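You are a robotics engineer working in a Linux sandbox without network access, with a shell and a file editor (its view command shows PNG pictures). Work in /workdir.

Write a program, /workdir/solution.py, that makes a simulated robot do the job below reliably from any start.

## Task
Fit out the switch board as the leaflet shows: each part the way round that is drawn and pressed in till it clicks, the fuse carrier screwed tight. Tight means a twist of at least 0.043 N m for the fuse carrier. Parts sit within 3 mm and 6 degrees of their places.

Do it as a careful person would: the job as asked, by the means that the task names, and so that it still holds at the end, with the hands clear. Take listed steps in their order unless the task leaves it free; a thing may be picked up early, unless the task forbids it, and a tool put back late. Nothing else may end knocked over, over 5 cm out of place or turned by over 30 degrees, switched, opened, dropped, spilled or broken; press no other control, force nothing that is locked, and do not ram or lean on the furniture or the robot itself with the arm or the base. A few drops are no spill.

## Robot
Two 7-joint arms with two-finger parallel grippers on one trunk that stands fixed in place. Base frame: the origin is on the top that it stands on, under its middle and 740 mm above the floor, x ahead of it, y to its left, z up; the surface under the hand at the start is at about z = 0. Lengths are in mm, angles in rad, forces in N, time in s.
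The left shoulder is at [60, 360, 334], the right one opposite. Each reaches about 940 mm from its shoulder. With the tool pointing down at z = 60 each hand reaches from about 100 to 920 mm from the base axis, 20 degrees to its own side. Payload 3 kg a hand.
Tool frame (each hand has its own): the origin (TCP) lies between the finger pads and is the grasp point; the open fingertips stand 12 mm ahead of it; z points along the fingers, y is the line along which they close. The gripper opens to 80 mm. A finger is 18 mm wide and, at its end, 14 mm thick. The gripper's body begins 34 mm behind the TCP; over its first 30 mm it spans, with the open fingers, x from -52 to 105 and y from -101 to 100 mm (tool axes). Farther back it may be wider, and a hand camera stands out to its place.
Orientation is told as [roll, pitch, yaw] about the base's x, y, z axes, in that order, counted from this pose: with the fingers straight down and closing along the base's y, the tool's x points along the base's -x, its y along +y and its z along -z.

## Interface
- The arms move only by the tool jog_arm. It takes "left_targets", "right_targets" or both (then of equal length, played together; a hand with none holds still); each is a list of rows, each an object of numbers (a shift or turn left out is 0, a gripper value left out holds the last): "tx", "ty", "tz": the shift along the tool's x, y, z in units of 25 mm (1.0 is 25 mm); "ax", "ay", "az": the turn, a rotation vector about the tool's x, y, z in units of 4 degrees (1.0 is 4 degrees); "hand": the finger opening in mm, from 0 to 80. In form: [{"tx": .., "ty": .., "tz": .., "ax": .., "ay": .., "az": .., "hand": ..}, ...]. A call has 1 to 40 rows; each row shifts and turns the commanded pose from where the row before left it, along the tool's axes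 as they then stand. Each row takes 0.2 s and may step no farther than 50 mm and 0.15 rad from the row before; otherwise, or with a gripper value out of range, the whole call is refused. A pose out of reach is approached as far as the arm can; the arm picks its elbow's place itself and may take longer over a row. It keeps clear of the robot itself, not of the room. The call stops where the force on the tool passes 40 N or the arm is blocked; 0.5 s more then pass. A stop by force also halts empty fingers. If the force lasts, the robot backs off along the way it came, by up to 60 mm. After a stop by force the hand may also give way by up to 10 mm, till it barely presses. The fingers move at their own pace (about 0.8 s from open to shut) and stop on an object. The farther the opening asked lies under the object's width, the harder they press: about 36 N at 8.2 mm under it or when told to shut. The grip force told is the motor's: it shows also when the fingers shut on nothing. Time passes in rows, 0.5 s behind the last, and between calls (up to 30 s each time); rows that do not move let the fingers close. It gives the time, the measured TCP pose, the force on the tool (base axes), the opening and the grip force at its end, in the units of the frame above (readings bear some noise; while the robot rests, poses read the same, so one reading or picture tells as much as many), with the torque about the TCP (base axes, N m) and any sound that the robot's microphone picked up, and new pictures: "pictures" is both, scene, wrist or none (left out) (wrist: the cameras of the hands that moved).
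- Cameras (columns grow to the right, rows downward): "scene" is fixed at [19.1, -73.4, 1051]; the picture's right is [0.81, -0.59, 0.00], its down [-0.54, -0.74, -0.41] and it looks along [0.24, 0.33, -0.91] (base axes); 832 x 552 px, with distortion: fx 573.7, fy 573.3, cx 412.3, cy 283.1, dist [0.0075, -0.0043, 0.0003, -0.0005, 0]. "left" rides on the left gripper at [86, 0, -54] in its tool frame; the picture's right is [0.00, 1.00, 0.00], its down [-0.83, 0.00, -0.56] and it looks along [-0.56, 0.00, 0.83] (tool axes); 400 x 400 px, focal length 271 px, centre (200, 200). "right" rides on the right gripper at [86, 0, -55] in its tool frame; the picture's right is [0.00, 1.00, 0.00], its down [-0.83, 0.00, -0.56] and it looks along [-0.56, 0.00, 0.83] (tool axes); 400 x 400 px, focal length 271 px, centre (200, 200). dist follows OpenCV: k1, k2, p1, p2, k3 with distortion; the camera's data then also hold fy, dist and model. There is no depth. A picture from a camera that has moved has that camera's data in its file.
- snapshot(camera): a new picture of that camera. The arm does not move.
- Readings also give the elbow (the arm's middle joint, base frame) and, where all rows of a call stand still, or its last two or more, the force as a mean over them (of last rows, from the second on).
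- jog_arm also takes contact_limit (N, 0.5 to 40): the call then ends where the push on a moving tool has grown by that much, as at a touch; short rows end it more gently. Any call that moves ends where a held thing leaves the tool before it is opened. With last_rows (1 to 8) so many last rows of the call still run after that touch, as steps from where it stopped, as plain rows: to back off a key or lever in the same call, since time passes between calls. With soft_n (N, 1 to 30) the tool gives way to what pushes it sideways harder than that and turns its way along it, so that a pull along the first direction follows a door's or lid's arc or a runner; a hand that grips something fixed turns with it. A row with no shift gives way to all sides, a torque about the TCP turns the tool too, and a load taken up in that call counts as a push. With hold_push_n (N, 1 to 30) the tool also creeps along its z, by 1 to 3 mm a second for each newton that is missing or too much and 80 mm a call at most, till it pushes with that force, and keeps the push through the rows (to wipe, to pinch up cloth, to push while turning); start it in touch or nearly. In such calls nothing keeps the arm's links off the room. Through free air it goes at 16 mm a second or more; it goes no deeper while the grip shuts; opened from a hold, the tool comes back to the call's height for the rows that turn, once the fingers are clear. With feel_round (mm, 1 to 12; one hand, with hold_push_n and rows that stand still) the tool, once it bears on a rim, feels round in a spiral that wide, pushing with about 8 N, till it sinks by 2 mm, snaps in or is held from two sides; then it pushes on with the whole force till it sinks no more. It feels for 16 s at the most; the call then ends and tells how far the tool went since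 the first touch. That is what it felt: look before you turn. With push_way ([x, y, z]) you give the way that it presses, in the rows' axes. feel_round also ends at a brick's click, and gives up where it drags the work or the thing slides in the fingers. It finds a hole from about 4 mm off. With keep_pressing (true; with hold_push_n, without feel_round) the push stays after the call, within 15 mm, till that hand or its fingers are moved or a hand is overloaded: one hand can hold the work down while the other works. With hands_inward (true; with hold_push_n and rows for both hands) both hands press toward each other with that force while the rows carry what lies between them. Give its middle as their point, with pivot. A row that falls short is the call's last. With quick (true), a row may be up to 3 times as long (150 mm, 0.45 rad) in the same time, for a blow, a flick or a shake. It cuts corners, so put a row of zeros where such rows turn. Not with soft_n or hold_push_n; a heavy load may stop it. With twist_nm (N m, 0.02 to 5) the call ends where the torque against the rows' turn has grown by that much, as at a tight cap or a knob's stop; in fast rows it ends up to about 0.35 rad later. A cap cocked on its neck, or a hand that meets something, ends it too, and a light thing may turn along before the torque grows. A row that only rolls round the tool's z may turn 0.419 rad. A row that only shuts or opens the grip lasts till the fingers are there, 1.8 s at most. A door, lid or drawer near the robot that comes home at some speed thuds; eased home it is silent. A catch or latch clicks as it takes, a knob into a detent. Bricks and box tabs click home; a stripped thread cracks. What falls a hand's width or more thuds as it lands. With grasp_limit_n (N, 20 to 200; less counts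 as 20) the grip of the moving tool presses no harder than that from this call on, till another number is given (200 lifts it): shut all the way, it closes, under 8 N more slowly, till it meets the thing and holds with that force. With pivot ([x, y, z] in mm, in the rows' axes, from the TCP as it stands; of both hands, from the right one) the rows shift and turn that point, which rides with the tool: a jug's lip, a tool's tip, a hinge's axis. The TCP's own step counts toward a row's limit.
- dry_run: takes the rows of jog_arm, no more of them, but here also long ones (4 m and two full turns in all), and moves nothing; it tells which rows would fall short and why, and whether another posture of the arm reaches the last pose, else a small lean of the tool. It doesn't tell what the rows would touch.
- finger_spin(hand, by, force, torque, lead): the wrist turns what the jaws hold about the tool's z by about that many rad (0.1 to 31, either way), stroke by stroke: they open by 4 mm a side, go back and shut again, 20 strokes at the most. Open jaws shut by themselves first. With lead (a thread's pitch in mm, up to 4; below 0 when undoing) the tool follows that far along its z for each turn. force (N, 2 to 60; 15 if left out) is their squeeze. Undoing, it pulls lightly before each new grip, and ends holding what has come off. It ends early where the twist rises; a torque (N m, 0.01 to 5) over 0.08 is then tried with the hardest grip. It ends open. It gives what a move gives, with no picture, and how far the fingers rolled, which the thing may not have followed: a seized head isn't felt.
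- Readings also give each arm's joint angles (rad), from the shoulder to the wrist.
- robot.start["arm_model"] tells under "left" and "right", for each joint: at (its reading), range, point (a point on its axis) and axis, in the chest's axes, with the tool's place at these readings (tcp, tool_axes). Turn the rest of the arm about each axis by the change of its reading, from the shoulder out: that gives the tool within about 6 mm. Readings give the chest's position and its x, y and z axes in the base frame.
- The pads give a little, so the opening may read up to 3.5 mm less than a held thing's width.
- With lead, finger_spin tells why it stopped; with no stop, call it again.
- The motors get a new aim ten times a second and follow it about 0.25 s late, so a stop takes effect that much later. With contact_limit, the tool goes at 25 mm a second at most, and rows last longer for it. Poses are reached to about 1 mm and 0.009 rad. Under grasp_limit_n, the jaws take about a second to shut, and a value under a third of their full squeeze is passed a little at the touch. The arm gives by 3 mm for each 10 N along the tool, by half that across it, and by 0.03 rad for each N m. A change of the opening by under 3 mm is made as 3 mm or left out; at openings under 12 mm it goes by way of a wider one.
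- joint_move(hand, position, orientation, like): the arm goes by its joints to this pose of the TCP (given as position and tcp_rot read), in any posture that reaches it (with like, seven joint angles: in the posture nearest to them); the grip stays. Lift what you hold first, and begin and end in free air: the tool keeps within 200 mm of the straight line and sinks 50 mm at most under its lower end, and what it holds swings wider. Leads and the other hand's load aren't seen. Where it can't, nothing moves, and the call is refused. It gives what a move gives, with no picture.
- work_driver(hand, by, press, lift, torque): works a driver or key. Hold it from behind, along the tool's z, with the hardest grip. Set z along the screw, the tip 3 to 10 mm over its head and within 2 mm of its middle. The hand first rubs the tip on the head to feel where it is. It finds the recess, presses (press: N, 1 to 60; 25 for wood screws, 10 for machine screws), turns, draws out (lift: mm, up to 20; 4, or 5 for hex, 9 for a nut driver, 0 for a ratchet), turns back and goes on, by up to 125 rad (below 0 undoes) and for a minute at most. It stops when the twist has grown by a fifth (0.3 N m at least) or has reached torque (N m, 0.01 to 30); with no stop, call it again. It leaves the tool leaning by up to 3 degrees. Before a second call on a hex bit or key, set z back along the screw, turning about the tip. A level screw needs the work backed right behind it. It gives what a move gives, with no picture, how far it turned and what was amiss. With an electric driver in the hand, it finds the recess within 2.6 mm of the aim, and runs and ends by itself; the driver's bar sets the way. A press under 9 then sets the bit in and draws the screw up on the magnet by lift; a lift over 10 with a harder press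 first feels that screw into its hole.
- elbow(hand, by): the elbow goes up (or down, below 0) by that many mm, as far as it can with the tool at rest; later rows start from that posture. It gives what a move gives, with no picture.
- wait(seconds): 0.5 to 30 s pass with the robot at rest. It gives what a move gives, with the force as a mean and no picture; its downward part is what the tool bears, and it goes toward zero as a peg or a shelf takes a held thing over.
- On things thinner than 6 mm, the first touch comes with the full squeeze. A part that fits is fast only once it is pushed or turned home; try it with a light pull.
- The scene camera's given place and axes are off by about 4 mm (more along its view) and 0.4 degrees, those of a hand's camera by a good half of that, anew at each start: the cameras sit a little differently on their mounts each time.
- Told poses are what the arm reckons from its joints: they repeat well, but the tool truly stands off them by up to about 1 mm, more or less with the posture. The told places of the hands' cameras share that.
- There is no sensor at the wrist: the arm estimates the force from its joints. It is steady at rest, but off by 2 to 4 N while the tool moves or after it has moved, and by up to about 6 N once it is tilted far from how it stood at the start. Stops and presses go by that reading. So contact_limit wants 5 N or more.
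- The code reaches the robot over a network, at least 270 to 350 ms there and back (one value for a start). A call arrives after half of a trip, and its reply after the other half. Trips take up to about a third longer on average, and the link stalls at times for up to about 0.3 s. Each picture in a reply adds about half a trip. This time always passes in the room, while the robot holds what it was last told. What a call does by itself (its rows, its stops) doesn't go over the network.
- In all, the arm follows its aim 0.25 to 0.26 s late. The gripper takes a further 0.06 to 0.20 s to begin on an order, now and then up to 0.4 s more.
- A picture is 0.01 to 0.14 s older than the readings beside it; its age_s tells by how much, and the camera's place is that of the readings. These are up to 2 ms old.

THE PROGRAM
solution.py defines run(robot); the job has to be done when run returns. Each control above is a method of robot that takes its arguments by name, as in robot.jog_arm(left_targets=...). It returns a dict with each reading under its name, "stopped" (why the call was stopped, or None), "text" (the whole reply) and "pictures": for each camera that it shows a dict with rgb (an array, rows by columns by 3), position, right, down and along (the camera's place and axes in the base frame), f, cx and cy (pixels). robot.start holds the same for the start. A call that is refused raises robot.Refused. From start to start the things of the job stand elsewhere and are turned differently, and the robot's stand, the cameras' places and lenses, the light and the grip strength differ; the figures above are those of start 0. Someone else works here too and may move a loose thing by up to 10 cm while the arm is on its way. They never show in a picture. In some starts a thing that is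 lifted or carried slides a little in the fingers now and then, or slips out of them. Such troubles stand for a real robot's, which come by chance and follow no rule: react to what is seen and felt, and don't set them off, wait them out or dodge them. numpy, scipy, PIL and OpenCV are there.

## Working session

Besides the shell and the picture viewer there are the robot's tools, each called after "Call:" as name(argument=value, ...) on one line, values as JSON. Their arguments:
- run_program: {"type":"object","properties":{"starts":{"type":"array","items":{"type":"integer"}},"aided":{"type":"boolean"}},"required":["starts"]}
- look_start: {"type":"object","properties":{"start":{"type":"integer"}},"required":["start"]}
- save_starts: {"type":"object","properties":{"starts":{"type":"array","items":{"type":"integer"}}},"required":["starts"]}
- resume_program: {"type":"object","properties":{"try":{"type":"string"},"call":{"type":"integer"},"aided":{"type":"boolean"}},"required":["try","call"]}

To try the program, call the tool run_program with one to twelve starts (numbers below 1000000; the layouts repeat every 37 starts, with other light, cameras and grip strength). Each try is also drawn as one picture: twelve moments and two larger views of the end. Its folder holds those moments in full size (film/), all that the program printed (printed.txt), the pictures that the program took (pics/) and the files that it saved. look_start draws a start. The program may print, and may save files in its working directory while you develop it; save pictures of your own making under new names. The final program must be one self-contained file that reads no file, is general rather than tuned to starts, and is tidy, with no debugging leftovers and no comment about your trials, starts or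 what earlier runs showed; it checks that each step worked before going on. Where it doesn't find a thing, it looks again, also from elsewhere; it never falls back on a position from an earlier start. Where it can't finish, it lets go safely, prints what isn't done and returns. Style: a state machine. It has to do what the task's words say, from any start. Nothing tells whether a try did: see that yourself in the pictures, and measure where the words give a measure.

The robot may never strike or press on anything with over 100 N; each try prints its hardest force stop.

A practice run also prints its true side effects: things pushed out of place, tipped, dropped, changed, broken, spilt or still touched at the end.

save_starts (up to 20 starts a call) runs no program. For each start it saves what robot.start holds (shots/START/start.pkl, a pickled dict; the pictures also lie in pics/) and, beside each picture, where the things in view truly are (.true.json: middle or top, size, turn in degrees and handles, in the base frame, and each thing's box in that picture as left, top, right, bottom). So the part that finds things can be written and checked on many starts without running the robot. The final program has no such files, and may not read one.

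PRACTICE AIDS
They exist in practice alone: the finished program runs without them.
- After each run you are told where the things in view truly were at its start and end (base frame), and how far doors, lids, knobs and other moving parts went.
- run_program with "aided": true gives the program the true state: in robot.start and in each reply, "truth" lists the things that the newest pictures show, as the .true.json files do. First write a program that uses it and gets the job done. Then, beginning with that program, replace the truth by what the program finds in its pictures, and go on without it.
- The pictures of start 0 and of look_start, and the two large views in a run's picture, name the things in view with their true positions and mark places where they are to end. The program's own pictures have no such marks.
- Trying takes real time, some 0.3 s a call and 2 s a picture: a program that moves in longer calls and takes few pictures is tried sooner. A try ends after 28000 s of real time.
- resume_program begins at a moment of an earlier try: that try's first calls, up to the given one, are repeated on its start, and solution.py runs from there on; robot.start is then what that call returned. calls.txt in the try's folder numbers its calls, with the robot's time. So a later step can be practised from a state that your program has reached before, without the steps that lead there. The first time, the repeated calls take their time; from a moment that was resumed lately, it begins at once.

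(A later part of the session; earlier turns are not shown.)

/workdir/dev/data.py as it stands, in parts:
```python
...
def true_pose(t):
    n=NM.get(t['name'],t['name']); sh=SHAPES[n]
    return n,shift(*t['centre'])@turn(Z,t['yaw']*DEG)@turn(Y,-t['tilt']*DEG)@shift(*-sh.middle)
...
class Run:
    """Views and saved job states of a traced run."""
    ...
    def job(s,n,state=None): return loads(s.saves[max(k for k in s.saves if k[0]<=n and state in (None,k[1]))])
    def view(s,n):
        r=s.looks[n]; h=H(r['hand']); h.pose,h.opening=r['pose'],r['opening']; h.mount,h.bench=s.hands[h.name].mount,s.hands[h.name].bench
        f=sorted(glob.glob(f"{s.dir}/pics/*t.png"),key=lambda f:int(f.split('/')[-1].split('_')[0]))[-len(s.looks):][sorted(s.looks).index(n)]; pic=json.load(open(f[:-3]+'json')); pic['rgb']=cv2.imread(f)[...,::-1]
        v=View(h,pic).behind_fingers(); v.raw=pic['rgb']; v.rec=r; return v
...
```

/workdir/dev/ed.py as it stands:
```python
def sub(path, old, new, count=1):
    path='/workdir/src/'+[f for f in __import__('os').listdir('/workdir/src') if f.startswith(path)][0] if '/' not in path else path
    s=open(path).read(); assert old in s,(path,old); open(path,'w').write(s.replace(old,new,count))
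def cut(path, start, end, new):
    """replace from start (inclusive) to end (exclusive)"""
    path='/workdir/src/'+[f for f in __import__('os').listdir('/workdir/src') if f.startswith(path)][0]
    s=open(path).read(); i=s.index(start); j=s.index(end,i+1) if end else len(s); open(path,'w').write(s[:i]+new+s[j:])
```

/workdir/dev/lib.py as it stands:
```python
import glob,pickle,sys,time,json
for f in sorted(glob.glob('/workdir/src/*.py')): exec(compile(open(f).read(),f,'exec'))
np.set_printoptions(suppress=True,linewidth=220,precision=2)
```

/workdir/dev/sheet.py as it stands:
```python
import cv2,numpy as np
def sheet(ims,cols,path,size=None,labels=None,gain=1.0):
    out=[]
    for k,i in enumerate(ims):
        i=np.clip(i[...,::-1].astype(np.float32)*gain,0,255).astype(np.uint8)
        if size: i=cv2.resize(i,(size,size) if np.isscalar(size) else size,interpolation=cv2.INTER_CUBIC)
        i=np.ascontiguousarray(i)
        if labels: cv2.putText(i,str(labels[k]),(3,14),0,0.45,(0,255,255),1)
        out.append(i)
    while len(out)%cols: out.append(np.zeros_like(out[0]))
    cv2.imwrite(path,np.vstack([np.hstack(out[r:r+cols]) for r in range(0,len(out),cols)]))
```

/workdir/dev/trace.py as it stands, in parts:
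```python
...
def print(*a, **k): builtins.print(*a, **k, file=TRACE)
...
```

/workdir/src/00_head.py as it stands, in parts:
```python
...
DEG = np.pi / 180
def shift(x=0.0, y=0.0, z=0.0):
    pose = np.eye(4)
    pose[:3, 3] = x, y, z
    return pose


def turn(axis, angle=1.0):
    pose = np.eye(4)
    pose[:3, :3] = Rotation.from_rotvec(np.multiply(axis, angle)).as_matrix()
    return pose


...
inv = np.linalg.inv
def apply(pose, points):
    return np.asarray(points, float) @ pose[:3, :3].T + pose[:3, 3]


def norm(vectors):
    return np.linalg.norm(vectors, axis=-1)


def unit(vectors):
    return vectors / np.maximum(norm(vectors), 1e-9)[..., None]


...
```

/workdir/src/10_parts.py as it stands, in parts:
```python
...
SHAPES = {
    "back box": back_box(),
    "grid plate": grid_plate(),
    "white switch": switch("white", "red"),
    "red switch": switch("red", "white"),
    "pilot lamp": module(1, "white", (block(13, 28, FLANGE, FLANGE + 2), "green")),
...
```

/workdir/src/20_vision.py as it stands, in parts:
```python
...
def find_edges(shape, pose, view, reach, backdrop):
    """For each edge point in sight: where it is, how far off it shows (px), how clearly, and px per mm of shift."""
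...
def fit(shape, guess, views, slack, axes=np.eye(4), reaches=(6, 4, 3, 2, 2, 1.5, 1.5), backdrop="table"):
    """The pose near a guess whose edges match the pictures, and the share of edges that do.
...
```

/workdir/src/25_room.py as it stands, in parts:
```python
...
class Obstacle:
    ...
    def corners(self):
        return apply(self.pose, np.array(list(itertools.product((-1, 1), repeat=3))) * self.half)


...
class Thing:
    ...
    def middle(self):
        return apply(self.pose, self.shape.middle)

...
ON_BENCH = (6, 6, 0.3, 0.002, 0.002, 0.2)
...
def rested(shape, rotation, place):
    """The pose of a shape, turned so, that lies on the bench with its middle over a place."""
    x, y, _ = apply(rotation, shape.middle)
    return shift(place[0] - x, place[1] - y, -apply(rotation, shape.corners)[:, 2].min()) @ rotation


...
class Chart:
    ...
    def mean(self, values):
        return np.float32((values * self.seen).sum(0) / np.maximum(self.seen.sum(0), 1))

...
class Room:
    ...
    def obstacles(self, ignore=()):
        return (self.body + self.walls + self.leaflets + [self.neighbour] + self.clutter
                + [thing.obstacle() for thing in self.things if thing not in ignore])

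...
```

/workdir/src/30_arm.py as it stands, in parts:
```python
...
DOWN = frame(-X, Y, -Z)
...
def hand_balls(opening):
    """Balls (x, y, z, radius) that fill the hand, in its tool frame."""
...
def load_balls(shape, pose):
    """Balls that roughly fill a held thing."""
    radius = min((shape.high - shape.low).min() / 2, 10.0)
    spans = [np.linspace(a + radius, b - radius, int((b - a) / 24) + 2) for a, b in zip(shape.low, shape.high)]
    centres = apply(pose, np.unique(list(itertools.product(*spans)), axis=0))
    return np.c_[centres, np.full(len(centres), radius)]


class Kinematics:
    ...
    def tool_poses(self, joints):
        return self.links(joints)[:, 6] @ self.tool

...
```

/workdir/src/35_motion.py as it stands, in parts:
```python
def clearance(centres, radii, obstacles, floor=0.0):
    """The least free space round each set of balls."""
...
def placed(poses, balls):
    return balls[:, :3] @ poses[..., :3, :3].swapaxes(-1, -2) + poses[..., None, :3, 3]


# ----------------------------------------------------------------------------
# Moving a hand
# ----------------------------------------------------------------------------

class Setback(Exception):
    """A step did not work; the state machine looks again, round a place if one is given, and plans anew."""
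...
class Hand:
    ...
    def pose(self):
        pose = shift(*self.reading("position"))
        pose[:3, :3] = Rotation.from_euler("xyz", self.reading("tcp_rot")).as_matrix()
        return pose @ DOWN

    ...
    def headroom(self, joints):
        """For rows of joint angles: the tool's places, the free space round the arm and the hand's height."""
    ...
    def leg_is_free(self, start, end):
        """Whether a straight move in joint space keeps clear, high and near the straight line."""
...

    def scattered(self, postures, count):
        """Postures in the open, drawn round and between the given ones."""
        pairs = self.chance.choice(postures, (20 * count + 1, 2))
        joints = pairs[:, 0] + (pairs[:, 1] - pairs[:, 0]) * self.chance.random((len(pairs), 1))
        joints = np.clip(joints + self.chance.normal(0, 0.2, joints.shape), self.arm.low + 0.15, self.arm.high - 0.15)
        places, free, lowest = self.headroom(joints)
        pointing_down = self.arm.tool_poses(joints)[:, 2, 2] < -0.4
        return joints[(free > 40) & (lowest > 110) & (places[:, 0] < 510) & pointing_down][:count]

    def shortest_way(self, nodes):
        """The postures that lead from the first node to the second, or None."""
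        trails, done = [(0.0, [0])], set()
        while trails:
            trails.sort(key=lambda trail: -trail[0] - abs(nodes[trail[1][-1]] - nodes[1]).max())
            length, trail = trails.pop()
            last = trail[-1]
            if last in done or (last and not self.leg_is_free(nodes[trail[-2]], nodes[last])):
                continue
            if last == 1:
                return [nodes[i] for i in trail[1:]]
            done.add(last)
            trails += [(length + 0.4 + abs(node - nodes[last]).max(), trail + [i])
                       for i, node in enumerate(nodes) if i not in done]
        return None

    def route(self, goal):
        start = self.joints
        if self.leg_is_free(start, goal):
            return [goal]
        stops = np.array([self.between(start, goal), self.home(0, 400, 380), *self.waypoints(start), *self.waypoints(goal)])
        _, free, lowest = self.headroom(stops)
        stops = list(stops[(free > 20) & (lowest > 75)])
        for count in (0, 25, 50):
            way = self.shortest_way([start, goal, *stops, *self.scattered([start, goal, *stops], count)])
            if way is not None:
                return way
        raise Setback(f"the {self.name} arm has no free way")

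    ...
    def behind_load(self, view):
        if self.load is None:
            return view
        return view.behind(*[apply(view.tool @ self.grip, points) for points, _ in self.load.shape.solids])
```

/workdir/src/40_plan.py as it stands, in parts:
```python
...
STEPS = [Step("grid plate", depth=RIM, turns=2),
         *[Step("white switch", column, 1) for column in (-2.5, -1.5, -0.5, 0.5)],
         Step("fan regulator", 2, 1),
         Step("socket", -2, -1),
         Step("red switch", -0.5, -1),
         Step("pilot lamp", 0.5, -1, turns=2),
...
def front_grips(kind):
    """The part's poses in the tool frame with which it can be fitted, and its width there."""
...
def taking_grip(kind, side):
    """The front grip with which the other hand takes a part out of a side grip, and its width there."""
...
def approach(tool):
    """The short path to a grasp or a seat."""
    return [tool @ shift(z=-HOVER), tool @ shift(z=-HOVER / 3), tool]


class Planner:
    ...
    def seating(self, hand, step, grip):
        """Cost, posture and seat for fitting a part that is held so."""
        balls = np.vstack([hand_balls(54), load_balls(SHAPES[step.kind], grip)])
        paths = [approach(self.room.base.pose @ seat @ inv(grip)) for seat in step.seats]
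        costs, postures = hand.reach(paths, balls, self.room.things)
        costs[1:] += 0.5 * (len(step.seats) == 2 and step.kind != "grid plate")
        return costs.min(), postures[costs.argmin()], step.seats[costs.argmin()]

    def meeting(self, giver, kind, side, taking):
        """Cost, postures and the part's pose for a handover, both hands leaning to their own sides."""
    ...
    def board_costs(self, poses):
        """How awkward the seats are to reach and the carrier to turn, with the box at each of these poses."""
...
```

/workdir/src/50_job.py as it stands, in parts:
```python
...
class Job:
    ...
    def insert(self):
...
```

View /tmp/a.png

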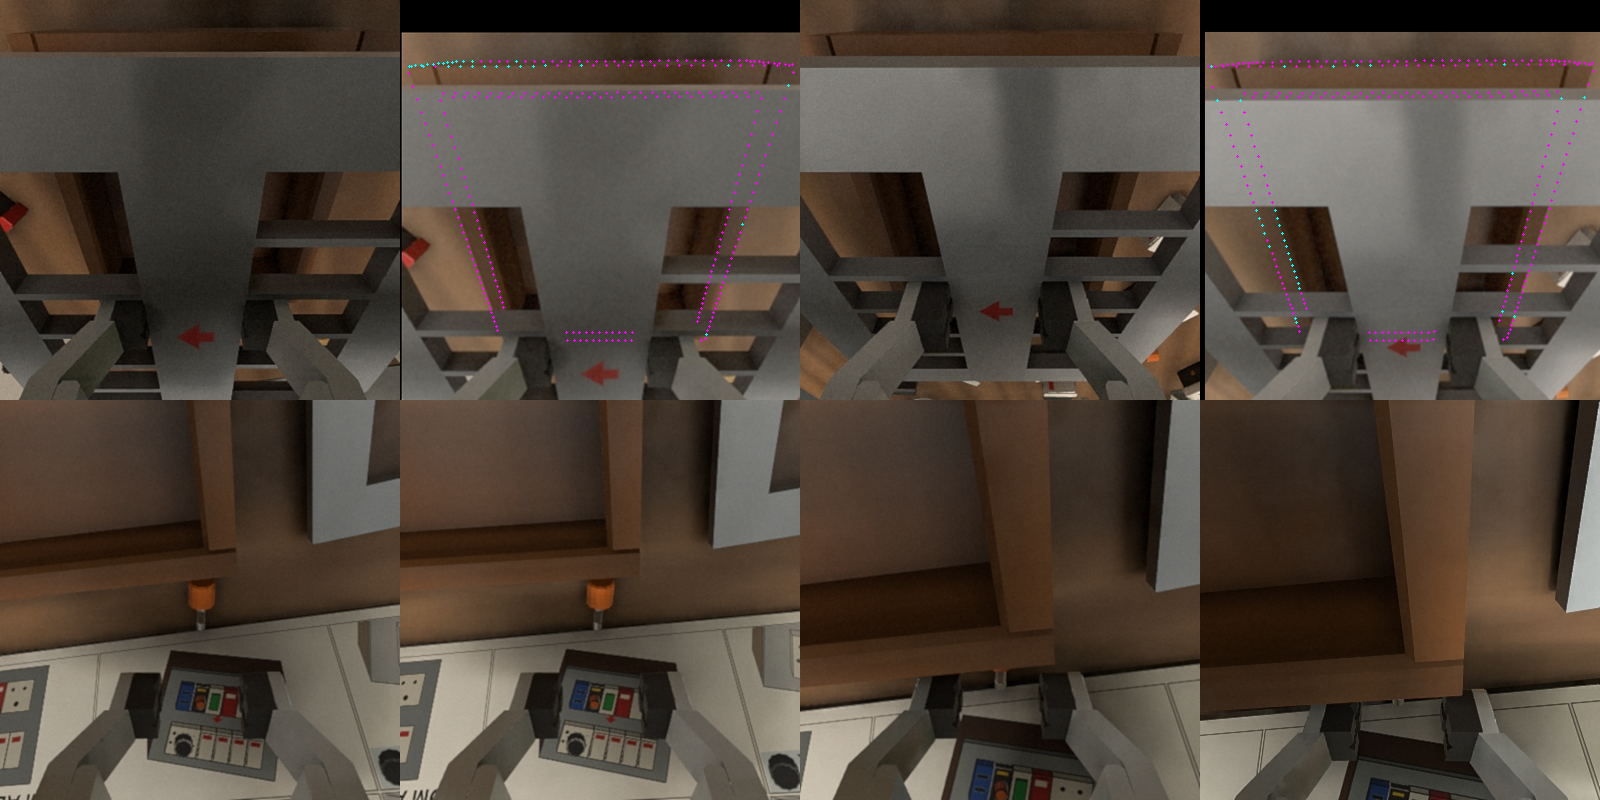

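```bash
cd /workdir && cat > /tmp/a.py <<'E'
exec(open('dev/data.py').read())
r=Run('028_start50'); j=r.job(27,'CHOOSE') if any(k[1]=='CHOOSE' and k[0]<=27 for k in r.saves) else r.job(40,'CHOOSE')
room=j.room
print([(t.kind,t.middle.round()) for t in room.things])
for c in room.clutter: print('clutter',c.pose[:3,3],c.half)
for l in room.leaflets: print('leaf',l.corners().round().tolist()[:8:2])
print(room.base.pose)
for h in j.hands:
    for g in front_grips('grid plate')[0]:
        balls=np.vstack([hand_balls(54), load_balls(SHAPES['grid plate'], g)])
        for seat in STEPS[0].seats:
            path=np.array(approach(room.base.pose@seat@inv(g)))
            obs=room.obstacles(room.things)
            fr=[clearance(placed(path,balls),balls[:,3],[o],floor=-100).min() for o in obs]
            print(h.name,np.argmin(fr),round(min(fr),1),len(obs),j.planner.seating(h,STEPS[0],g)[0])
print(j.planner.board_costs([room.base.pose]))
E
python3 /tmp/a.py; sed -n 95,145p src/30_arm.py; ls runs/028_start50 | head
```

```text
[('back box', array([357., 197.,  26.])), ('grid plate', array([423., 431.,   9.])), ('socket', array([ 85., 149.,  17.])), ('fan regulator', array([488., 230.,  21.])), ('fuse stand', array([262., 484.,  12.])), ('white switch', array([437.,   1.,  11.])), ('white switch', array([357., -95.,  11.])), ('pilot lamp', array([556., -63.,  11.])), ('red switch', array([249.,  11.,  11.])), ('white switch', array([98., -7., 11.])), ('charging port', array([197., -81.,  11.])), ('white switch', array([171., 252.,  11.])), ('fuse holder', array([489., 153.,  10.])), ('knob', array([139., 511.,   8.])), ('fuse carrier', array([205., 138.,   8.]))]
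clutter [ 51.  485.5   0. ] [ 6.5  8.  22. ]
clutter [ 79.5 482.5   0. ] [ 9.5 12.5 22. ]
clutter [ 313.5 -408.5    0. ] [48.5 72.5 22. ]
clutter [ 247.5 -305.     0. ] [ 8.   9.5 22. ]
clutter [ 247.5 -249.5    0. ] [ 9.5  9.5 22. ]
clutter [ 246. -197.    0.] [ 8.  8. 22.]
clutter [ 300. -305.    0.] [ 8.  8. 22.]
clutter [ 300. -248.    0.] [ 8.  8. 22.]
clutter [ 301.5 -194.     0. ] [ 8.   6.5 22. ]
clutter [ 355.5 -195.5    0. ] [ 6.5  6.5 22. ]
clutter [ 358.5 -305.     0. ] [ 8.   6.5 22. ]
clutter [ 360. -251.    0.] [ 8.  8. 22.]
clutter [649.5 -62.    0. ] [23.  15.5 22. ]
clutter [645. -86.   0.] [ 5.  5. 22.]
leaf [[582.0, 710.0, -76.0], [582.0, 2710.0, -76.0], [716.0, 710.0, 193.0], [716.0, 2710.0, 193.0]]
leaf [[712.0, -3.0, -76.0], [690.0, 417.0, -76.0], [846.0, 4.0, 193.0], [824.0, 424.0, 193.0]]
leaf [[647.0, -620.0, -76.0], [647.0, -200.0, -76.0], [781.0, -620.0, 193.0], [781.0, -200.0, 193.0]]
[[ -0.    -1.    -0.   356.61]
 [  1.    -0.    -0.   197.52]
 [  0.    -0.     1.     0.97]
 [  0.     0.     0.     1.  ]]
right 13 119.1 30 0.10382917376460728
right 13 119.1 30 0.10382917376460728
right 13 119.1 30 0.10759495702295968
right 13 119.1 30 0.10759495702295968
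right 13 119.1 30 0.1075949570229597
right 13 119.1 30 0.1075949570229597
right 13 119.1 30 0.10382917376460776
right 13 119.1 30 0.10382917376460776
left 13 119.1 30 inf
left 13 119.1 30 inf
left 13 119.1 30 inf
left 13 119.1 30 inf
left 13 119.1 30 inf
left 13 119.1 30 inf
left 13 119.1 30 inf
left 13 119.1 30 inf
[0.12]
        """Postures that reach each pose, sampled along the last joint; nan where there is none."""
        axes, shoulder, elbow, wrist = self.axes, self.shoulder, self.points[3], self.points[4]
        whole = poses @ inv(self.tool)
        outward = poses[:, :3, 3] - shoulder
        level = whole[:, :3, :3].transpose(0, 2, 1) @ np.cross(Z, outward)[..., None]
        d7 = self.SWINGS - angle_about(axes[6], axes[5], level[..., 0])[:, None]
        back = spun(axes[6], -d7)
        rotation = whole[:, None, :3, :3] @ back
        carried = times(back, wrist - self.points[6]) + self.points[6]
        stretch = times(whole[:, None, :3, :3], carried) + whole[:, None, :3, 3] - shoulder
        a, b = wrist - elbow, shoulder - elbow
        cosine = (a @ a + b @ b - (stretch ** 2).sum(-1)) / (2 * norm(a) * norm(b))
        folded = angle_about(axes[3], a, b)
        d4 = folded - np.arccos(np.where(abs(cosine) <= 1, cosine, np.nan))
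        bend = spun(axes[3], d4)
        seen = times(bend.swapaxes(-1, -2), b) - a
        d5, d6 = two_turns(axes[4], axes[5], times(rotation.swapaxes(-1, -2), -stretch), seen)
        upper = rotation @ (bend @ spun(axes[4], d5) @ spun(axes[5], d6)).swapaxes(-1, -2)
        d1, d2 = two_turns(axes[0], axes[1], axes[2], upper @ axes[2])
        left = (spun(axes[0], d1) @ spun(axes[1], d2)).swapaxes(-1, -2) @ upper
        across = unit(np.cross(axes[2], axes[3]))
        d3 = angle_about(axes[2], across, left @ across)
        joints = np.stack(np.broadcast_arrays(d1, d2, d3, d4, d5, d6, d7), -1) + self.at
        middle = (self.low + self.high) / 2
        joints = (joints - middle + np.pi) % (2 * np.pi) - np.pi + middle
        return np.moveaxis(joints, 2, 0).reshape(len(poses), -1, 7)

    def strain(self, joints):
        """How awkward postures are; inf at a joint's end."""
        spare = np.minimum(joints - self.low, self.high - joints)
        cost = 0.35 * abs(joints[..., 2]) + 0.25 * abs(joints[..., 4]) + 1.0 * (joints[..., 5] < 0.1)
        cost += 4 * np.maximum(0.22 - spare, 0).sum(-1) + 2 * np.maximum(0.8 - joints[..., 3], 0)
        cost += 0.5 * np.maximum(abs(joints[..., [0, 2]]) - 1.3, 0).sum(-1)
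        return np.where(spare.min(-1) > 0.03, cost, np.inf)

    def follow(self, joints, poses):
        """Where short straight moves to the poses leave the joints; nan if they fall short."""
        for _ in range(7):
            moves = self.links(joints)
            tool = moves[:, 6] @ self.tool
            error = np.c_[(poses - tool)[:, :3, 3] / 300,
                          Rotation.from_matrix(poses[:, :3, :3] @ tool[:, :3, :3].swapaxes(1, 2)).as_rotvec()]
            axes = times(moves[..., :3, :3], self.axes)
            points = times(moves[..., :3, :3], self.points) + moves[..., :3, 3]
            jacobian = np.concatenate([np.cross(axes, tool[:, None, :3, 3] - points) / 300, axes], 2)
            step = times(jacobian, np.linalg.solve(jacobian.swapaxes(1, 2) @ jacobian + 1e-4 * np.eye(6),
                                                   error[..., None])[..., 0])
            joints = joints + step / np.maximum(1, abs(step).max(1, keepdims=True) / 0.25)
        return np.where(norm(error)[:, None] < 0.004, joints, np.nan)


calls.txt
film
film.png
log.pkl
pics
printed.txt
solution.py
trace.txt
```

```bash
cd /workdir && for r in runs/02[5678]_* runs/01[0-9]_*; do f=$r/trace.txt; [ -f $f ] || f=$r/printed.txt; echo "$r: slips $(grep -c 'left the tool' $f) | $(grep -E 'left the tool|slipped' $f | cut -c1-70 | tr '\n' ';') | $(tail -1 $f | cut -c1-50)"; python3 - $f <<'E'
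import re,sys
for l in open(sys.argv[1]):
    m=re.match(r'\s+#(\d+) grip \[.*?\] \[(.*?)\] \[(.*?)\]',l)
    if m:
        a=[float(x) for x in m[2].split()]; b=[float(x) for x in m[3].split()]
        if max(map(abs,a))>2.5 or max(map(abs,b))>5: print('      slide',m[1],a,b)
E
done 2>&1 | cut -c1-200; for s in 44 46 47; do python3 dev/show.py 028_start$s | cut -c1-250; done
```

```text
runs/025_start1: slips 0 |  | END #819 1627s fitted 11 cpu 99
      slide 757 [1.13, 0.12, 5.2] [0.01, 0.95, -0.01]
runs/025_start5: slips 0 |  | END #530 1168s fitted 3 cpu 135
runs/026_start1: slips 0 |  | END #576 1104s fitted 13 cpu 47
      slide 446 [-1.05, -0.67, 2.05] [0.08, -5.92, -0.52]
runs/026_start2: slips 0 |  | END #441 806s fitted 8 cpu 42
runs/026_start3: slips 0 |  | END #612 1165s fitted 13 cpu 48
      slide 513 [-4.58, 0.04, 2.37] [-0.01, -20.85, 0.01]
runs/026_start5: slips 0 |  | END #485 951s fitted 8 cpu 72
runs/027_start37: slips 0 |  | END #642 1258s fitted 13 cpu 75
      slide 64 [2.14, -0.5, 10.72] [-0.28, -5.32, 0.04]
      slide 292 [0.04, -0.23, 3.23] [-0.09, -0.1, 0.01]
      slide 318 [-2.59, -0.37, 1.24] [0.34, -1.23, -0.33]
runs/027_start41: slips 0 |  | END #705 1393s fitted 13 cpu 97
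      slide 688 [-3.15, 0.17, 2.65] [-0.04, -1.58, -0.0]
runs/027_start43: slips 0 |  | END #761 1482s fitted 13 cpu 88
      slide 583 [-0.22, -0.01, -0.01] [0.44, 0.13, -180.0]
      slide 743 [-3.49, 0.12, 2.17] [0.02, -1.29, 0.01]
runs/027_start44: slips 0 |  | END #510 1166s fitted 4 cpu 119
runs/027_start46: slips 0 |  | END #901 1942s fitted 8 cpu 172
      slide 483 [-1.73, 0.04, -2.24] [-0.21, 28.61, 0.08]
      slide 486 [1.43, -0.02, 2.42] [-0.08, -28.21, -0.11]
runs/027_start47: slips 1 |    #306 jog_arm stopped in row 5 (right hand): the held thing left the;FETCH: the fan regulator slipped out of the fingers; | END #526 1159s fitted 5 cpu 97
      slide 492 [3.3, 0.3, 2.25] [-85.19, 0.11, -158.43]
runs/028_start44: slips 0 |  | END #626 1288s fitted 13 cpu 139
      slide 606 [-2.71, -0.04, 2.12] [-0.01, -0.69, -0.01]
runs/028_start46: slips 0 |  | END #717 1461s fitted 13 cpu 137
      slide 620 [-3.37, -0.57, 0.03] [-1.55, 1.18, 0.97]
      slide 703 [-4.84, -0.07, 2.88] [0.06, -0.36, -0.01]
runs/028_start47: slips 1 |    #277 jog_arm stopped in row 5 (right hand): the held thing left the;FETCH: the fan regulator slipped out of the fingers; | END #603 1215s fitted 13 cpu 99
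      slide 453 [-0.66, -0.08, 0.56] [0.23, -1.11, -180.0]
      slide 524 [-4.33, -0.14, 1.48] [0.0, -0.7, 0.07]
runs/028_start48: slips 1 |    #95 joint_move stopped (right hand): the held thing left the tool; ;INSERT: the grid plate slipped out of the fingers; | END #371 986s fitted 0 cpu 140
      slide 82 [-0.87, 0.38, 11.08] [-0.17, 6.95, 0.01]
runs/028_start49: slips 0 |  | END #370 999s fitted 0 cpu 283
runs/028_start50: slips 0 |  | END #359 827s fitted 0 cpu 146
runs/010_start0: slips 0 |  | 145
runs/011_start0: slips 0 |  | END #177 364s fitted 2 cpu 34
      slide 168 [-2.34, 0.17, 2.56] [0.11, -0.16, -0.03]
runs/012_start0: slips 0 |  | END #185 389s fitted 1 cpu 1
runs/013_start0: slips 0 |  | END #210 421s fitted 1 cpu 1
runs/014_start0: slips 0 |  | END #718 1521s fitted 7 cpu 174
runs/015_start0: slips 0 |  | END #445 934s fitted 7 cpu 66
runs/016_start15: slips 0 |  | END #196 528s fitted 0 cpu 25
runs/017_start21: slips 0 |  | END #326 632s fitted 6 cpu 72
runs/017_start8: slips 0 |  | END #816 1537s fitted 11 cpu 88
      slide 759 [-6.04, -0.31, 4.85] [-0.12, -20.54, 0.06]
runs/018_start21: slips 0 |  | END #256 958s fitted 0 cpu 15
runs/019_start21: slips 0 |  | END #47 126s fitted 0 cpu 11
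== 028_start44
  Ri Su Fe In
#37 INSERT: the left arm has no free way
  Re In
#37 INSERT: the left arm has no free way
  Re In
#37 INSERT: the left arm has no free way
  Re In
#37 INSERT: the left arm has no free way
  Re In
#37 INSERT: the left arm has no free way
  Re In
#37 INSERT: the left arm has no free way
  Re In
#37 INSERT: the left arm has no free way
  Re In Ve:plat Fe Se Fe Ha In Ve:swit Fe Se Fe Ha In Ve:swit Fe Se Fe Ha In Ve:swit Fe Se Fe Ha In Ve:swit Fe In Ve:regu Fe Se Fe In Ve:sock Fe Se Fe Ha In Ve:swit Fe Ha In Ve:lamp Fe Ha In Ve:hold Fe Ha In Ve:port Fe Se Fe Ha In
#568  felt [ 2.44 0.35 -1.6 0.01 -0.01 0. ]
  Sc Ve:carr Fe Se Fe In
#615  felt [ 2.65 0.19 -2.08 0. 0. -0. ]
  Ve:knob Fi
#625 END #626 1288s fitted 13 cpu 139
== 028_start46
  Ri Su Fe Se Fe
#49  #49 follow red switch False [0.02 0.72 0.02] [0. 0. 0.] 0.0 []
#49 FETCH: the red switch is not where it was
  Re Lo
#61  #61 follow red switch False [0.01 0.98 0.01] [0. 0. 0.] 0.0 []
  Fe Se Fe Se Fe Se Fe In Ve:plat Fe Ha In Ve:swit Fe Ha
#200 HAND_OVER: the left arm has no free way
  Re Ha In Ve:swit Fe Se Fe Ha In Ve:swit Fe Se Fe Ha In Ve:swit Fe Se Fe In Ve:regu Fe In Ve:sock Fe Se Fe Ha In Ve:swit Fe Ha In Ve:lamp Fe Se Fe Ha In Ve:hold Fe Se Fe Ha In Ve:port Fe Ha In Sc Ve:carr Fe In Ve:knob Fi
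#716 END #717 1461s fitted 13 cpu 137
== 028_start47
  Ri Su Fe Se Fe In
#54 INSERT: the left arm has no free way
  Re In
#54 INSERT: the left arm has no free way
  Re In
#54 INSERT: the left arm has no free way
  Re In
#54 INSERT: the left arm has no free way
  Re In
#54 INSERT: the left arm has no free way
  Re In Ve:plat Fe Ha In Ve:swit Fe Ha In Ve:swit Fe Se Fe Ha In Ve:swit Fe Se Fe Ha In Ve:swit Fe
#277  #277 jog_arm stopped in row 5 (right hand): the held thing left the tool; the commanded pose is now the {} F [-2.5, 1.3, -0.7] w 15.9
#277 FETCH: the fan regulator slipped out of the fingers
  Re Lo Fe In Ve:regu Fe Se Fe In Ve:sock Fe Ha In Ve:swit Fe Ha In Ve:lamp Fe Ha
#439 HAND_OVER: the left arm has no free way
  Re Ha In Ve:hold Fe Ha In Ve:port Fe Se Fe Ha In Sc Ve:carr Fe In Ve:knob Fi
#601 END #603 1215s fitted 13 cpu 99
```

```bash
cd /workdir && python3 dev/show.py 027_start37 50 80 -v | cut -c1-200 | head -24; python3 dev/show.py 027_start47 0 310 | cut -c1-300; sed -n 1,60p src/30_arm.py; cat dev/routes.py | head -40
```

```text
== 027_start37
 #51 follow grid plate True [0.75] [-0.11 -0.21 -0.02] 0.0 
#54 128s INSERT grid plate
INSERT: the left arm refused a move: it found no way there; nothing moved
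#59 149s RECOVER grid plate
#59 149s INSERT grid plate
 #60 POSTURE [ 0.63 0.02 -0.3 2.59 -0.57 -0.25 -1.12] [0.323, 0.016, 0.007, 2.595, -0.552, -0.243, -1.145]
 #64 grip [0.24 0.93 0.18] [ 2.14 -0.5 10.72] [-0.28 -5.32 0.04]
 #64 follow back box True [0.94] [-0.35 -0.54 0.36] 0.1 
 #66 grip [0.92] [-0.15 0.14 0.17] [ 0.01 -0.09 -0.09]
 #68 jog_arm stopped in row 4 (left hand): the force on the tool changed by as much as was asked; the c {} F [-0.1, 0.3, 4.4] w 32.8
 entered [ 0.31 -0.46 1.07 0. 0. 0. ]
 #70 jog_arm None {'heard': 'snap'} F [-0.4, 3.4, 14.5] w 32.8
 pressed [-0.3 -0.26 -0.2 -0. -0.01 -0. ] snap
#73 176s VERIFY grid plate
 #74 follow board True [0.87] [-0.02 0.8 -0.14] 0.1 
 seen 0.9363784665579119 [-0.03 -0. 0. -0. -0. -0. ] True
 way 0.3 white switch [552. -15. 11.] left HAND_OVER tilt 0 w 40.0 cpu 2.5
#74 176s FETCH white switch
 #78 follow white switch True [ 0.86 -0.9 ] [-0.4 -0.21 -0.57] 0.8 
 #80 follow white switch True [ 0.78 -0.88] [-0.28 0.01 -0.34] 0.3 
== 027_start47
  Ri Su Fe In
#37 INSERT: the left arm has no free way
  Re In Ve:plat Fe Ha In Ve:swit Fe Se Fe Ha In Ve:swit Fe Se Fe Ha In Ve:swit Fe
#211 FETCH: the right hand touched something on its way to the white switch
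  Re Lo Fe
#229 FETCH: the right hand touched something on its way to the white switch
  Re Lo Fe Se Fe Ha In Ve:swit Fe
#306  #306 jog_arm stopped in row 5 (right hand): the held thing left the tool; the commanded pose is now the {} F [-1.2, 0.7, -2.5] w 35.2
#306 FETCH: the fan regulator slipped out of the fingers
  Re Lo
# ----------------------------------------------------------------------------
# Kinematics and clearances
# ----------------------------------------------------------------------------

DOWN = frame(-X, Y, -Z)
FOLDED = 2.81
CAMERA = frame(Y, (-0.8274, 0, -0.5616), (-0.5616, 0, 0.8274), (86, 0, -54.5))


def spun(axis, angles):
    """Rotation matrices about one axis, for an array of angles."""
    cross = np.cross(np.eye(3), axis)
    angles = np.asarray(angles)[..., None, None]
    return np.eye(3) + np.sin(angles) * cross + (1 - np.cos(angles)) * (cross @ cross)


def times(matrices, vectors):
    return (matrices @ np.asarray(vectors)[..., None])[..., 0]


def angle_about(axis, start, end):
    return np.arctan2(np.cross(start, end) @ axis, (start * end).sum(-1) - (start @ axis) * (end @ axis))


def two_turns(outer, inner, start, end):
    """Both pairs of angles about two square axes that take start to end (nan if none)."""
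    start, end = np.broadcast_arrays(unit(start), unit(end))
    a, b = (end @ outer)[..., None], (start @ inner)[..., None]
    rest = 1 - a ** 2 - b ** 2
    side = np.sqrt(np.where(rest > -1e-3, np.maximum(rest, 0), np.nan)) * np.cross(outer, inner)
    between = np.stack([a * outer + b * inner + side, a * outer + b * inner - side])
    return angle_about(outer, between, end), angle_about(inner, start, between)


def hand_balls(opening):
    """Balls (x, y, z, radius) that fill the hand, in its tool frame."""
    balls = [(x, y, -43, 9) for x in (-9, 9) for y in np.linspace(-92, 92, 15)]
    balls += [(0, y, -75, 24 if abs(y) > 50 else 32) for y in np.linspace(-80, 80, 7)]
    balls += [(-39, y, z, 15) for y in (-7, 7) for z in (-53, -68)]
    balls += [(88, 0, -62, 23), (52, 0, -82, 12), (0, 0, -130, 58), (0, 0, -190, 55)]
    for s in (-1, 1):
        balls += [(x, s * (opening / 2 + y), z, 5) for x in (-4.5, 4.5) for y in (5, 9.5) for z in (7, -2)]
        balls += [(0, s * (opening / 2 + 13), -14, 10), (0, s * (opening / 2 + 16), -27, 11)]
    return np.array(balls, float)


def load_balls(shape, pose):
    """Balls that roughly fill a held thing."""
    radius = min((shape.high - shape.low).min() / 2, 10.0)
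    spans = [np.linspace(a + radius, b - radius, int((b - a) / 24) + 2) for a, b in zip(shape.low, shape.high)]
    centres = apply(pose, np.unique(list(itertools.product(*spans)), axis=0))
    return np.c_[centres, np.full(len(centres), radius)]


class Kinematics:
    """One seven-joint arm, built from the model that the robot tells."""

    SWINGS = np.r_[0, np.outer([0.04, 0.1, *np.arange(0.2, 3.1, 0.13)], [1, -1]).ravel()]

    def __init__(self, model, chest):
exec(open('dev/lay.py').read())
rng=np.random.default_rng(0); res=[]
for s in map(int,sys.argv[1:]):
    job=layout(s); P=job.planner; room=job.room
    for h in job.hands:
        Q=[h.parked]
        for t in room.things:
            if t.kind in SMALL_PARTS and t.kind!='fuse stand':
                ws=[w for w in P.pickups(t) if w.hand is h and w.cost<5]; Q+=[w.posture for w in ws[:1]]
        th=Thing('white switch',rested(SHAPES['white switch'],MODULE_RESTS[1],(0,0))); g,_=side_grip(th.kind,th.pose); tk,_=taking_grip(th.kind,g)
        Q+=[P.meeting(h,th.kind,g,tk)[1],P.meeting(h.partner,th.kind,g,tk)[2]]
        for st in STEPS[1:11:3]:
            for g in front_grips(st.kind)[0]:
                c,q,_=P.seating(h,st,g)
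                if c<4: Q.append(q)
        for k in range(25):
            a,b=rng.choice(len(Q),2,replace=False); put(h,Q[a]); t0=time.time()
            try: n=len(h.route(Q[b]))
            except Setback: n=0; print(s,h.name,Q[a],Q[b],*[x.round() for x in h.headroom(np.array([Q[a],Q[b]]))[1:]],h.arm.tool_poses(np.array([Q[a],Q[b]]))[:,:3,3].round().ravel())
            res.append((n,time.time()-t0))
        put(h,h.parked)
res=np.array(res); print(np.bincount(res[:,0].astype(int)),res[:,1].mean(),res[:,1].max())
```

```bash
cd /workdir && cat > dev/noway.py <<'E'
exec(open('dev/data.py').read())
import time
class Stop(Exception): pass
for name,n,st in (('028_start44',37,'INSERT'),('028_start47',54,'INSERT'),('028_start46',200,'HAND_OVER'),('028_start47',439,'HAND_OVER')):
    r=Run(name); j=r.job(n,st)
    if st=='INSERT':
        h=j.holder; c,q,seat=j.planner.seating(h,j.step,h.grip)
    else:
        g=j.holder; tk,_=taking_grip(g.load.kind,g.grip); c,gq,tq,pose=j.planner.meeting(g,g.load.kind,g.grip,tk)
        h,q=(g,gq) if g.name=='left' else (g.partner,tq)
        print('giver',g.name, 'giver at',g.joints, gq)
    print(name,h.name,'cost',c,'\n from',h.joints,'\n to  ',q,*[x.round() for x in h.headroom(np.array([h.joints,q]))], 'partner',h.partner.joints)
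    for k in range(3):
        t=time.time()
        try: w=h.route(q); print('  way',np.array(w).round(2),time.time()-t)
        except Setback as e: print('  ',e,time.time()-t)
E
python3 dev/noway.py
```

```text
028_start44 left cost 2.192809128706452 
 from [ 1.52  0.36 -1.32  2.79  0.95  0.43 -0.76] 
 to   [ 2.27 -0.96 -1.59  2.67 -1.28  1.03  0.14] [[415. 369.  87.]
 [308.  69. 129.]] [30. 62.] [ 69. 112.] partner [-0.21 -0.8  -0.    2.47  0.    1.47 -0.  ]
  way [[ 1.79  0.7  -1.65  2.7   1.04  0.84 -0.81]
 [ 2.46 -0.93 -1.47  2.58 -0.79  0.94 -0.05]
 [ 2.27 -0.96 -1.59  2.67 -1.28  1.03  0.14]] 2.3101208209991455
  way [[ 1.79  0.7  -1.65  2.7   1.04  0.84 -0.81]
 [ 2.42 -1.07 -0.98  2.37 -0.71  1.17 -0.3 ]
 [ 2.27 -0.96 -1.59  2.67 -1.28  1.03  0.14]] 2.200328826904297
  way [[ 1.92  0.75 -1.77  2.78  1.04  0.88 -0.81]
 [ 2.17 -0.84 -1.33  2.39 -1.02  1.06  0.29]
 [ 2.27 -0.96 -1.59  2.67 -1.28  1.03  0.14]] 2.22855806350708
028_start47 left cost 0.6964966870451283 
 from [ 1.55  0.6  -1.4   2.77  1.21  0.63  0.36] 
 to   [ 1.6   0.15 -1.01  2.6   0.28  0.48  0.3 ] [[406. 403.  88.]
 [432. 131. 128.]] [58. 62.] [ 70. 112.] partner [-0.2  -0.8  -0.    2.47 -0.    1.47  0.  ]
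  way [[ 1.9   0.27 -1.5   2.78  0.68  0.43  0.4 ]
 [ 1.6   0.15 -1.01  2.6   0.28  0.48  0.3 ]] 0.08580303192138672
  way [[ 1.9   0.27 -1.5   2.78  0.68  0.43  0.4 ]
 [ 1.6   0.15 -1.01  2.6   0.28  0.48  0.3 ]] 0.07118105888366699
  way [[ 1.9   0.27 -1.5   2.78  0.68  0.43  0.4 ]
 [ 1.6   0.15 -1.01  2.6   0.28  0.48  0.3 ]] 0.06726431846618652
giver right giver at [ 1.32  0.43 -0.05  2.21  0.04  0.5   1.81] [ 1.21  0.16 -0.65  2.57  1.67  0.73 -2.48]
028_start46 left cost 3.0003513706578446 
 from [ 0.35 -1.22 -0.73  2.36 -0.71  1.83  0.8 ] 
 to   [-0.89  1.04  1.38  2.5  -1.24  0.34 -0.18] [[249. 630. 450.]
 [420.  -6. 200.]] [83. 54.] [438. 167.] partner [ 1.32  0.43 -0.05  2.21  0.04  0.5   1.81]
   the left arm has no free way 13.978785276412964
  way [[ 0.09 -0.91 -0.3   2.56 -0.55  1.43  0.41]
 [-0.8   0.33  1.11  2.48 -0.71  0.63 -0.54]
 [-0.89  1.04  1.38  2.5  -1.24  0.34 -0.18]] 7.79125452041626
   the left arm has no free way 12.074160814285278
giver right giver at [ 0.67  1.04  0.88  1.53 -0.89  1.02 -1.04] [ 1.2   0.16 -0.65  2.57  1.67  0.73 -2.48]
028_start47 left cost 2.8772120232129224 
 from [ 0.35 -1.22 -0.73  2.36 -0.71  1.83  0.8 ] 
 to   [-0.9   1.09  1.39  2.49 -1.26  0.38 -0.18] [[250. 630. 450.]
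 [421.  -6. 200.]] [ 24. -11.] [437. 166.] partner [ 0.67  1.04  0.88  1.53 -0.89  1.02 -1.04]
   the left arm has no free way 0.5043416023254395
   the left arm has no free way 0.4942493438720703
   the left arm has no free way 0.4889950752258301
```

```bash
cd /workdir && cat > dev/noway.py <<'E'
exec(open('dev/data.py').read())
import time
def cases():
  for name,n,st in (('028_start44',37,'INSERT'),('028_start47',54,'INSERT'),('027_start47',37,'INSERT'),('028_start46',200,'HAND_OVER')):
    r=Run(name); j=r.job(n,st)
    for h in j.hands: h.snags=[]
    for k in range(3):
        if st=='INSERT':
            h=j.holder; c,q,seat=j.planner.seating(h,j.step,h.grip)
        else:
            g=j.holder; tk,_=taking_grip(g.load.kind,g.grip); c,gq,tq,pose=j.planner.meeting(g,g.load.kind,g.grip,tk)
            h,q=(g,gq) if g.name=='left' else (g.partner,tq)
        yield name,h,q,c
        h.snags.append(q)
if __name__=='__main__':
  for name,h,q,c in cases():
    out=[]
    for k in range(3):
        t=time.time()
        try: w=h.route(q); out.append('%d/%.1f'%(len(w),time.time()-t))
        except Setback as e: out.append('X/%.1f'%(time.time()-t))
    print(name,'%.1f'%c,h.joints,q,*[x.round() for x in h.headroom(np.array([h.joints,q]))[1:]],out)
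E
python3 dev/noway.py
```

```text
028_start44 1.4 [ 1.52  0.36 -1.32  2.79  0.95  0.43 -0.76] [-0.21 -0.13  1.14  2.78  0.28  0.43 -0.91] [30. 62.] [ 69. 112.] ['X/7.1', 'X/7.0', 'X/7.5']
028_start44 1.5 [ 1.52  0.36 -1.32  2.79  0.95  0.43 -0.76] [-0.87  0.96  1.55  2.67 -1.28  1.03  0.14] [30. 62.] [ 69. 112.] ['X/7.8', 'X/8.6', 'X/7.9']
028_start44 1.7 [ 1.52  0.36 -1.32  2.79  0.95  0.43 -0.76] [ 1.96 -0.13 -1.15  2.78 -0.28  0.43 -0.51] [30. 62.] [ 69. 112.] ['3/2.5', 'X/5.8', 'X/6.3']
028_start47 0.2 [ 1.55  0.6  -1.4   2.77  1.21  0.63  0.36] [ 0.5   0.07  0.05  2.61 -0.    0.46  0.5 ] [58. 62.] [ 70. 112.] ['X/5.0', '3/4.4', 'X/4.4']
028_start47 0.4 [ 1.55  0.6  -1.4   2.77  1.21  0.63  0.36] [ 1.24  0.09 -0.67  2.61  0.14  0.47  0.4 ] [58. 62.] [ 70. 112.] ['3/3.3', '2/2.9', '3/3.6']
028_start47 0.5 [ 1.55  0.6  -1.4   2.77  1.21  0.63  0.36] [-0.2   0.1   0.73  2.61 -0.14  0.47  0.6 ] [58. 62.] [ 70. 112.] ['X/4.7', 'X/6.4', 'X/4.8']
027_start47 0.2 [ 1.53  0.56 -1.39  2.78  1.19  0.61 -2.78] [ 0.56  0.07 -0.01  2.61 -0.    0.47 -2.64] [57. 62.] [ 70. 112.] ['3/1.5', '3/5.5', '3/1.7']
027_start47 0.5 [ 1.53  0.56 -1.39  2.78  1.19  0.61 -2.78] [-0.18  0.1   0.71  2.61 -0.14  0.47 -2.54] [57. 62.] [ 70. 112.] ['X/4.7', '2/1.8', '3/1.9']
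027_start47 0.4 [ 1.53  0.56 -1.39  2.78  1.19  0.61 -2.78] [ 1.29  0.1  -0.72  2.61  0.14  0.47 -2.74] [57. 62.] [ 70. 112.] ['3/1.2', '3/1.6', '2/2.7']
028_start46 3.0 [ 0.35 -1.22 -0.73  2.36 -0.71  1.83  0.8 ] [-0.89  1.04  1.38  2.5  -1.24  0.34 -0.18] [83. 54.] [438. 167.] ['X/14.0', '3/7.8', 'X/12.3']
028_start46 3.5 [ 0.35 -1.22 -0.73  2.36 -0.71  1.83  0.8 ] [ 0.19 -0.1   0.54  2.5   1.26  0.58 -1.88] [83. 39.] [438. 217.] ['2/0.1', '2/0.1', '2/0.1']
028_start46 3.6 [ 0.35 -1.22 -0.73  2.36 -0.71  1.83  0.8 ] [ 1.54 -0.26 -0.86  2.73  1.25  0.37 -2.06] [ 83. -12.] [438. 167.] ['2/0.1', '2/0.1', '2/0.1']
```

```bash
cd /workdir && cat > /tmp/p.py <<'E'
import sys; sys.path.insert(0,'dev')
from ed import *
cut('35','    def scattered(self','    def shortest_way','''    def in_the_open(self, joints):
        places, free, lowest = self.headroom(joints)
        return (free > 22) & (lowest > 72) & (places[:, 0] < 540) & (self.arm.tool_poses(joints)[:, 2, 2] < -0.4)

    def explore(self, start, goal, stops):
        """The postures of a way that is found by growing a tree from either end; none if the trees don't meet."""
        trees = [[[start]], [[goal]]]
        for attempt in range(900):
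            own, other = trees[attempt % 2], trees[1 - attempt % 2]
            aim = self.chance.choice([*stops, *[other[-1][-1]] * 4]) + self.chance.normal(0, 0.4, 7)
            trail = min(own, key=lambda trail: norm(trail[-1] - aim))
            steps = unit(unit(aim - trail[-1]) + self.chance.normal(0, 0.25, (12, 7))) * 0.55
            joints = np.clip(trail[-1] + steps, self.arm.low + 0.07, self.arm.high - 0.07)
            joints = joints[self.in_the_open(joints)]
            if len(joints) and self.leg_is_free(trail[-1], joints[0]):
                own.append(trail + [joints[0]])
                link = min(other, key=lambda trail: norm(trail[-1] - joints[0]))
                if self.leg_is_free(joints[0], link[-1]):
                    return own[-1][1:] + link[1:]
        return []

''')
cut('35','        _, free, lowest = self.headroom(stops)','    # Moving\n','''        stops = list(stops[self.in_the_open(stops)])
        way = (self.shortest_way([start, goal, *stops])
               or self.shortest_way([start, goal, *self.explore(start, goal, stops)]))
        if not way:
            raise Setback(f"the {self.name} arm has no free way")
        return way

''')
E
python3 /tmp/p.py; python3 dev/noway.py | sed 's/\[.*\] \(\[.*\]\)$/\1/'
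```

```text
028_start44 1.4 ['4/1.2', '4/1.3', '4/1.2']
028_start44 1.5 ['8/2.4', '5/2.3', '5/1.7']
028_start44 1.7 ['2/0.5', '4/0.7', '3/0.8']
028_start47 0.2 ['4/0.9', '4/0.6', '3/0.9']
028_start47 0.4 ['3/0.8', '2/0.5', '3/0.7']
028_start47 0.5 ['3/0.7', '4/0.9', '4/0.8']
027_start47 0.2 ['3/0.5', '3/0.7', '3/0.7']
027_start47 0.5 ['3/0.8', '3/0.6', '3/0.8']
027_start47 0.4 ['2/0.5', '3/0.6', '2/0.5']
028_start46 3.0 ['3/1.0', '3/0.9', '4/1.0']
028_start46 3.5 ['2/0.1', '2/0.1', '2/0.1']
028_start46 3.6 ['2/0.1', '2/0.1', '2/0.1']
```

```bash
cd /workdir && cat > /tmp/a.py <<'E'
exec(open('dev/data.py').read())
rng=np.random.default_rng(0)
for d in sorted(glob.glob('runs/02[678]_*')):
    r=Run(d.split('/')[-1])
    ns=[n for n,l in r.looks.items() if l['state']=='INSERT' and l['load']=='grid plate']
    for n in ns[:1]:
        v=r.view(n); j=r.job(n); h=[h for h in j.hands if h.name==v.hand.name][0]
        vv=h.behind_load(v); b=j.room.base
        t=[true_pose(t)[1] for t in v.rec['truth'] if 'box' in t['name']]
        def f(p): return fit(b.shape,rested(b.shape,p,apply(p,b.shape.middle)),[vv],ON_BENCH,reaches=(8,6,4,3,2,1.5,1.5))
        p,s=f(b.pose); N=len(find_edges(b.shape,p,vv,1.5,'table')[0])
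        w=[]
        for k in range(12):
            a=rng.random()*6.28; dd=rng.uniform(15,90); q,ss=f(shift(dd*np.cos(a),dd*np.sin(a))@b.pose@turn(Z,rng.normal()*.2)); w.append(ss)
        print(d[5:],n,'%.2f'%s,N,(p-b.pose)[:3,3],(p[:2,3]-t[0][:2,3]) if t else '', 'wrong',np.sort(w)[::-1][:4], 'bright %.0f'%v.image.mean())
E
python3 /tmp/a.py; python3 dev/routes.py 7 11 15
```

```text
026_start1 39 0.53 133 [-0.95  0.02 -0.03] [ 0.09 -0.04] wrong [0.48 0.31 0.3  0.23] bright 95
026_start2 40 0.59 126 [ 0.48 -0.33  0.64] [-0.11  0.04] wrong [0.49 0.35 0.26 0.15] bright 70
026_start3 41 0.96 79 [0.18 0.   0.18] [-0.4  -0.53] wrong [0.5  0.45 0.13 0.11] bright 64
026_start5 104 0.88 76 [ 0.29 -0.48 -0.58] [ 0.27 -0.03] wrong [0.4  0.38 0.12 0.1 ] bright 67
027_start37 64 0.59 76 [-0.42 -0.39  0.39] [ 0.39 -0.11] wrong [1.   0.93 0.72 0.45] bright 73
027_start41 73 0.56 75 [-0.66  0.68 -0.11] [1.02 1.84] wrong [0.23 0.17 0.17 0.12] bright 77
027_start43 104 0.37 132 [ 1.01 -1.25  0.11] [-11.5  13. ] wrong [0.4  0.16 0.11 0.11] bright 76
027_start44 42 1.00 81 [ 0.49 -0.07  0.02] [ 0.48 -0.31] wrong [0.27 0.17 0.12 0.12] bright 58
027_start46 103 0.58 121 [-0.38  0.12 -0.39] [-0.18  2.1 ] wrong [0.25 0.18 0.14 0.11] bright 77
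027_start47 42 0.55 137 [ 0.59 -0.27 -0.24] [0.91 0.14] wrong [0.86 0.43 0.43 0.27] bright 96
028_start44 43 0.99 80 [-0.23  0.46 -0.4 ] [-0.24  0.68] wrong [0.16 0.11 0.09 0.09] bright 65
028_start46 121 0.57 133 [-0.85  0.05 -0.26] [-0.69  0.69] wrong [0.62 0.6  0.11 0.1 ] bright 79
028_start47 57 0.93 76 [ 0.09 -0.9  -0.17] [ 0.92 -0.62] wrong [0.9  0.35 0.05 0.05] bright 74
028_start48 69 0.42 135 [-1.12 -0.92  0.65] [-1.64 -1.04] wrong [0.6  0.24 0.21 0.12] bright 52
15 right [ 1.02  0.69 -0.    1.7   0.    0.76 -1.46] [-2.34 -1.47 -1.74  0.83 -1.38  1.52 -3.06] [55. 20.] [ 84. 128.] [414. 216.  96. 279. 399. 140.]
[ 1 94 33 12  6  2  0  0  1  1] 0.24004583517710368 9.81220006942749
```

```bash
cd /workdir && cat dev/lay.py | head -40; cat > /tmp/a.py <<'E'
exec(open('dev/data.py').read())
b=hand_balls(54)
for t in (-55,-50,-45,-40,-35,-31,45,53,58,62,66):
    T=shift(z=0)@DOWN@turn(Y,t*DEG); z=placed(T[None],b)[0][:,2]-b[:,3]; print(t,'lowest rel TCP %.1f'%z.min(),b[z.argmin()])
E
python3 /tmp/a.py
```

```text
exec(open('dev/data.py').read())
class Fake:
    Refused=RuntimeError
    def __init__(s,start): s.start=start
def layout(s):
    T={}
    for f in glob.glob(f'shots/{s}/pics/*.true.json'):
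        d=json.load(open(f)); d=d if isinstance(d,list) else d.get('things',d)
        for t in d: T[(t['name'],tuple(round(x) for x in t['centre']))]=t
    job=Job(Fake(pickle.load(open(f'shots/{s}/start.pkl','rb')))); room=job.room; room.leaflets=[]
    for t in T.values():
        t.setdefault('tilt',0)
        if NM.get(t['name'],t['name']) in SHAPES and abs(t['centre'][2])<30:
            n,p=true_pose(t); room.things.append(Thing(n,rested(SHAPES[n],p,t['centre'])))
        elif abs(t['centre'][2]-133)<3: room.leaflets.append(leaflet(shift(*t['centre'][:2])@turn(Z,(t['yaw']+90)*DEG)@shift(-97)))
    ys=[t.middle[1]+(110 if t.kind in BIG_PARTS else 45) for t in room.things]
    room.edge=max(max(ys),545); room.neighbour=Obstacle.between((0,room.edge+85,0),(725,2000,115))
    room.base=next(t for t in room.things if t.kind=='back box')
    for h in job.hands: put(h,h.parked)
    return job
def put(h,q):
    P=h.arm.tool_poses(q[None])[0]; h.readings[h.name+'_joint angles']=q; h.readings[h.name+'_position']=P[:3,3]; h.readings[h.name+'_tcp_rot']=Rotation.from_matrix((P@DOWN)[:3,:3]).as_euler('xyz')
-55 lowest rel TCP -59.5 [ 88.   0. -62.  23.]
-50 lowest rel TCP -50.6 [ 88.   0. -62.  23.]
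-45 lowest rel TCP -41.4 [ 88.   0. -62.  23.]
-40 lowest rel TCP -32.1 [ 88.   0. -62.  23.]
-35 lowest rel TCP -22.7 [ 88.   0. -62.  23.]
-31 lowest rel TCP -15.2 [ 88.   0. -62.  23.]
45 lowest rel TCP -13.1 [ -4.5 -32.    7.    5. ]
53 lowest rel TCP -14.3 [-39.  -7. -53.  15.]
58 lowest rel TCP -20.0 [-39.  -7. -53.  15.]
62 lowest rel TCP -24.6 [-39.  -7. -53.  15.]
66 lowest rel TCP -29.1 [-39.  -7. -53.  15.]
```

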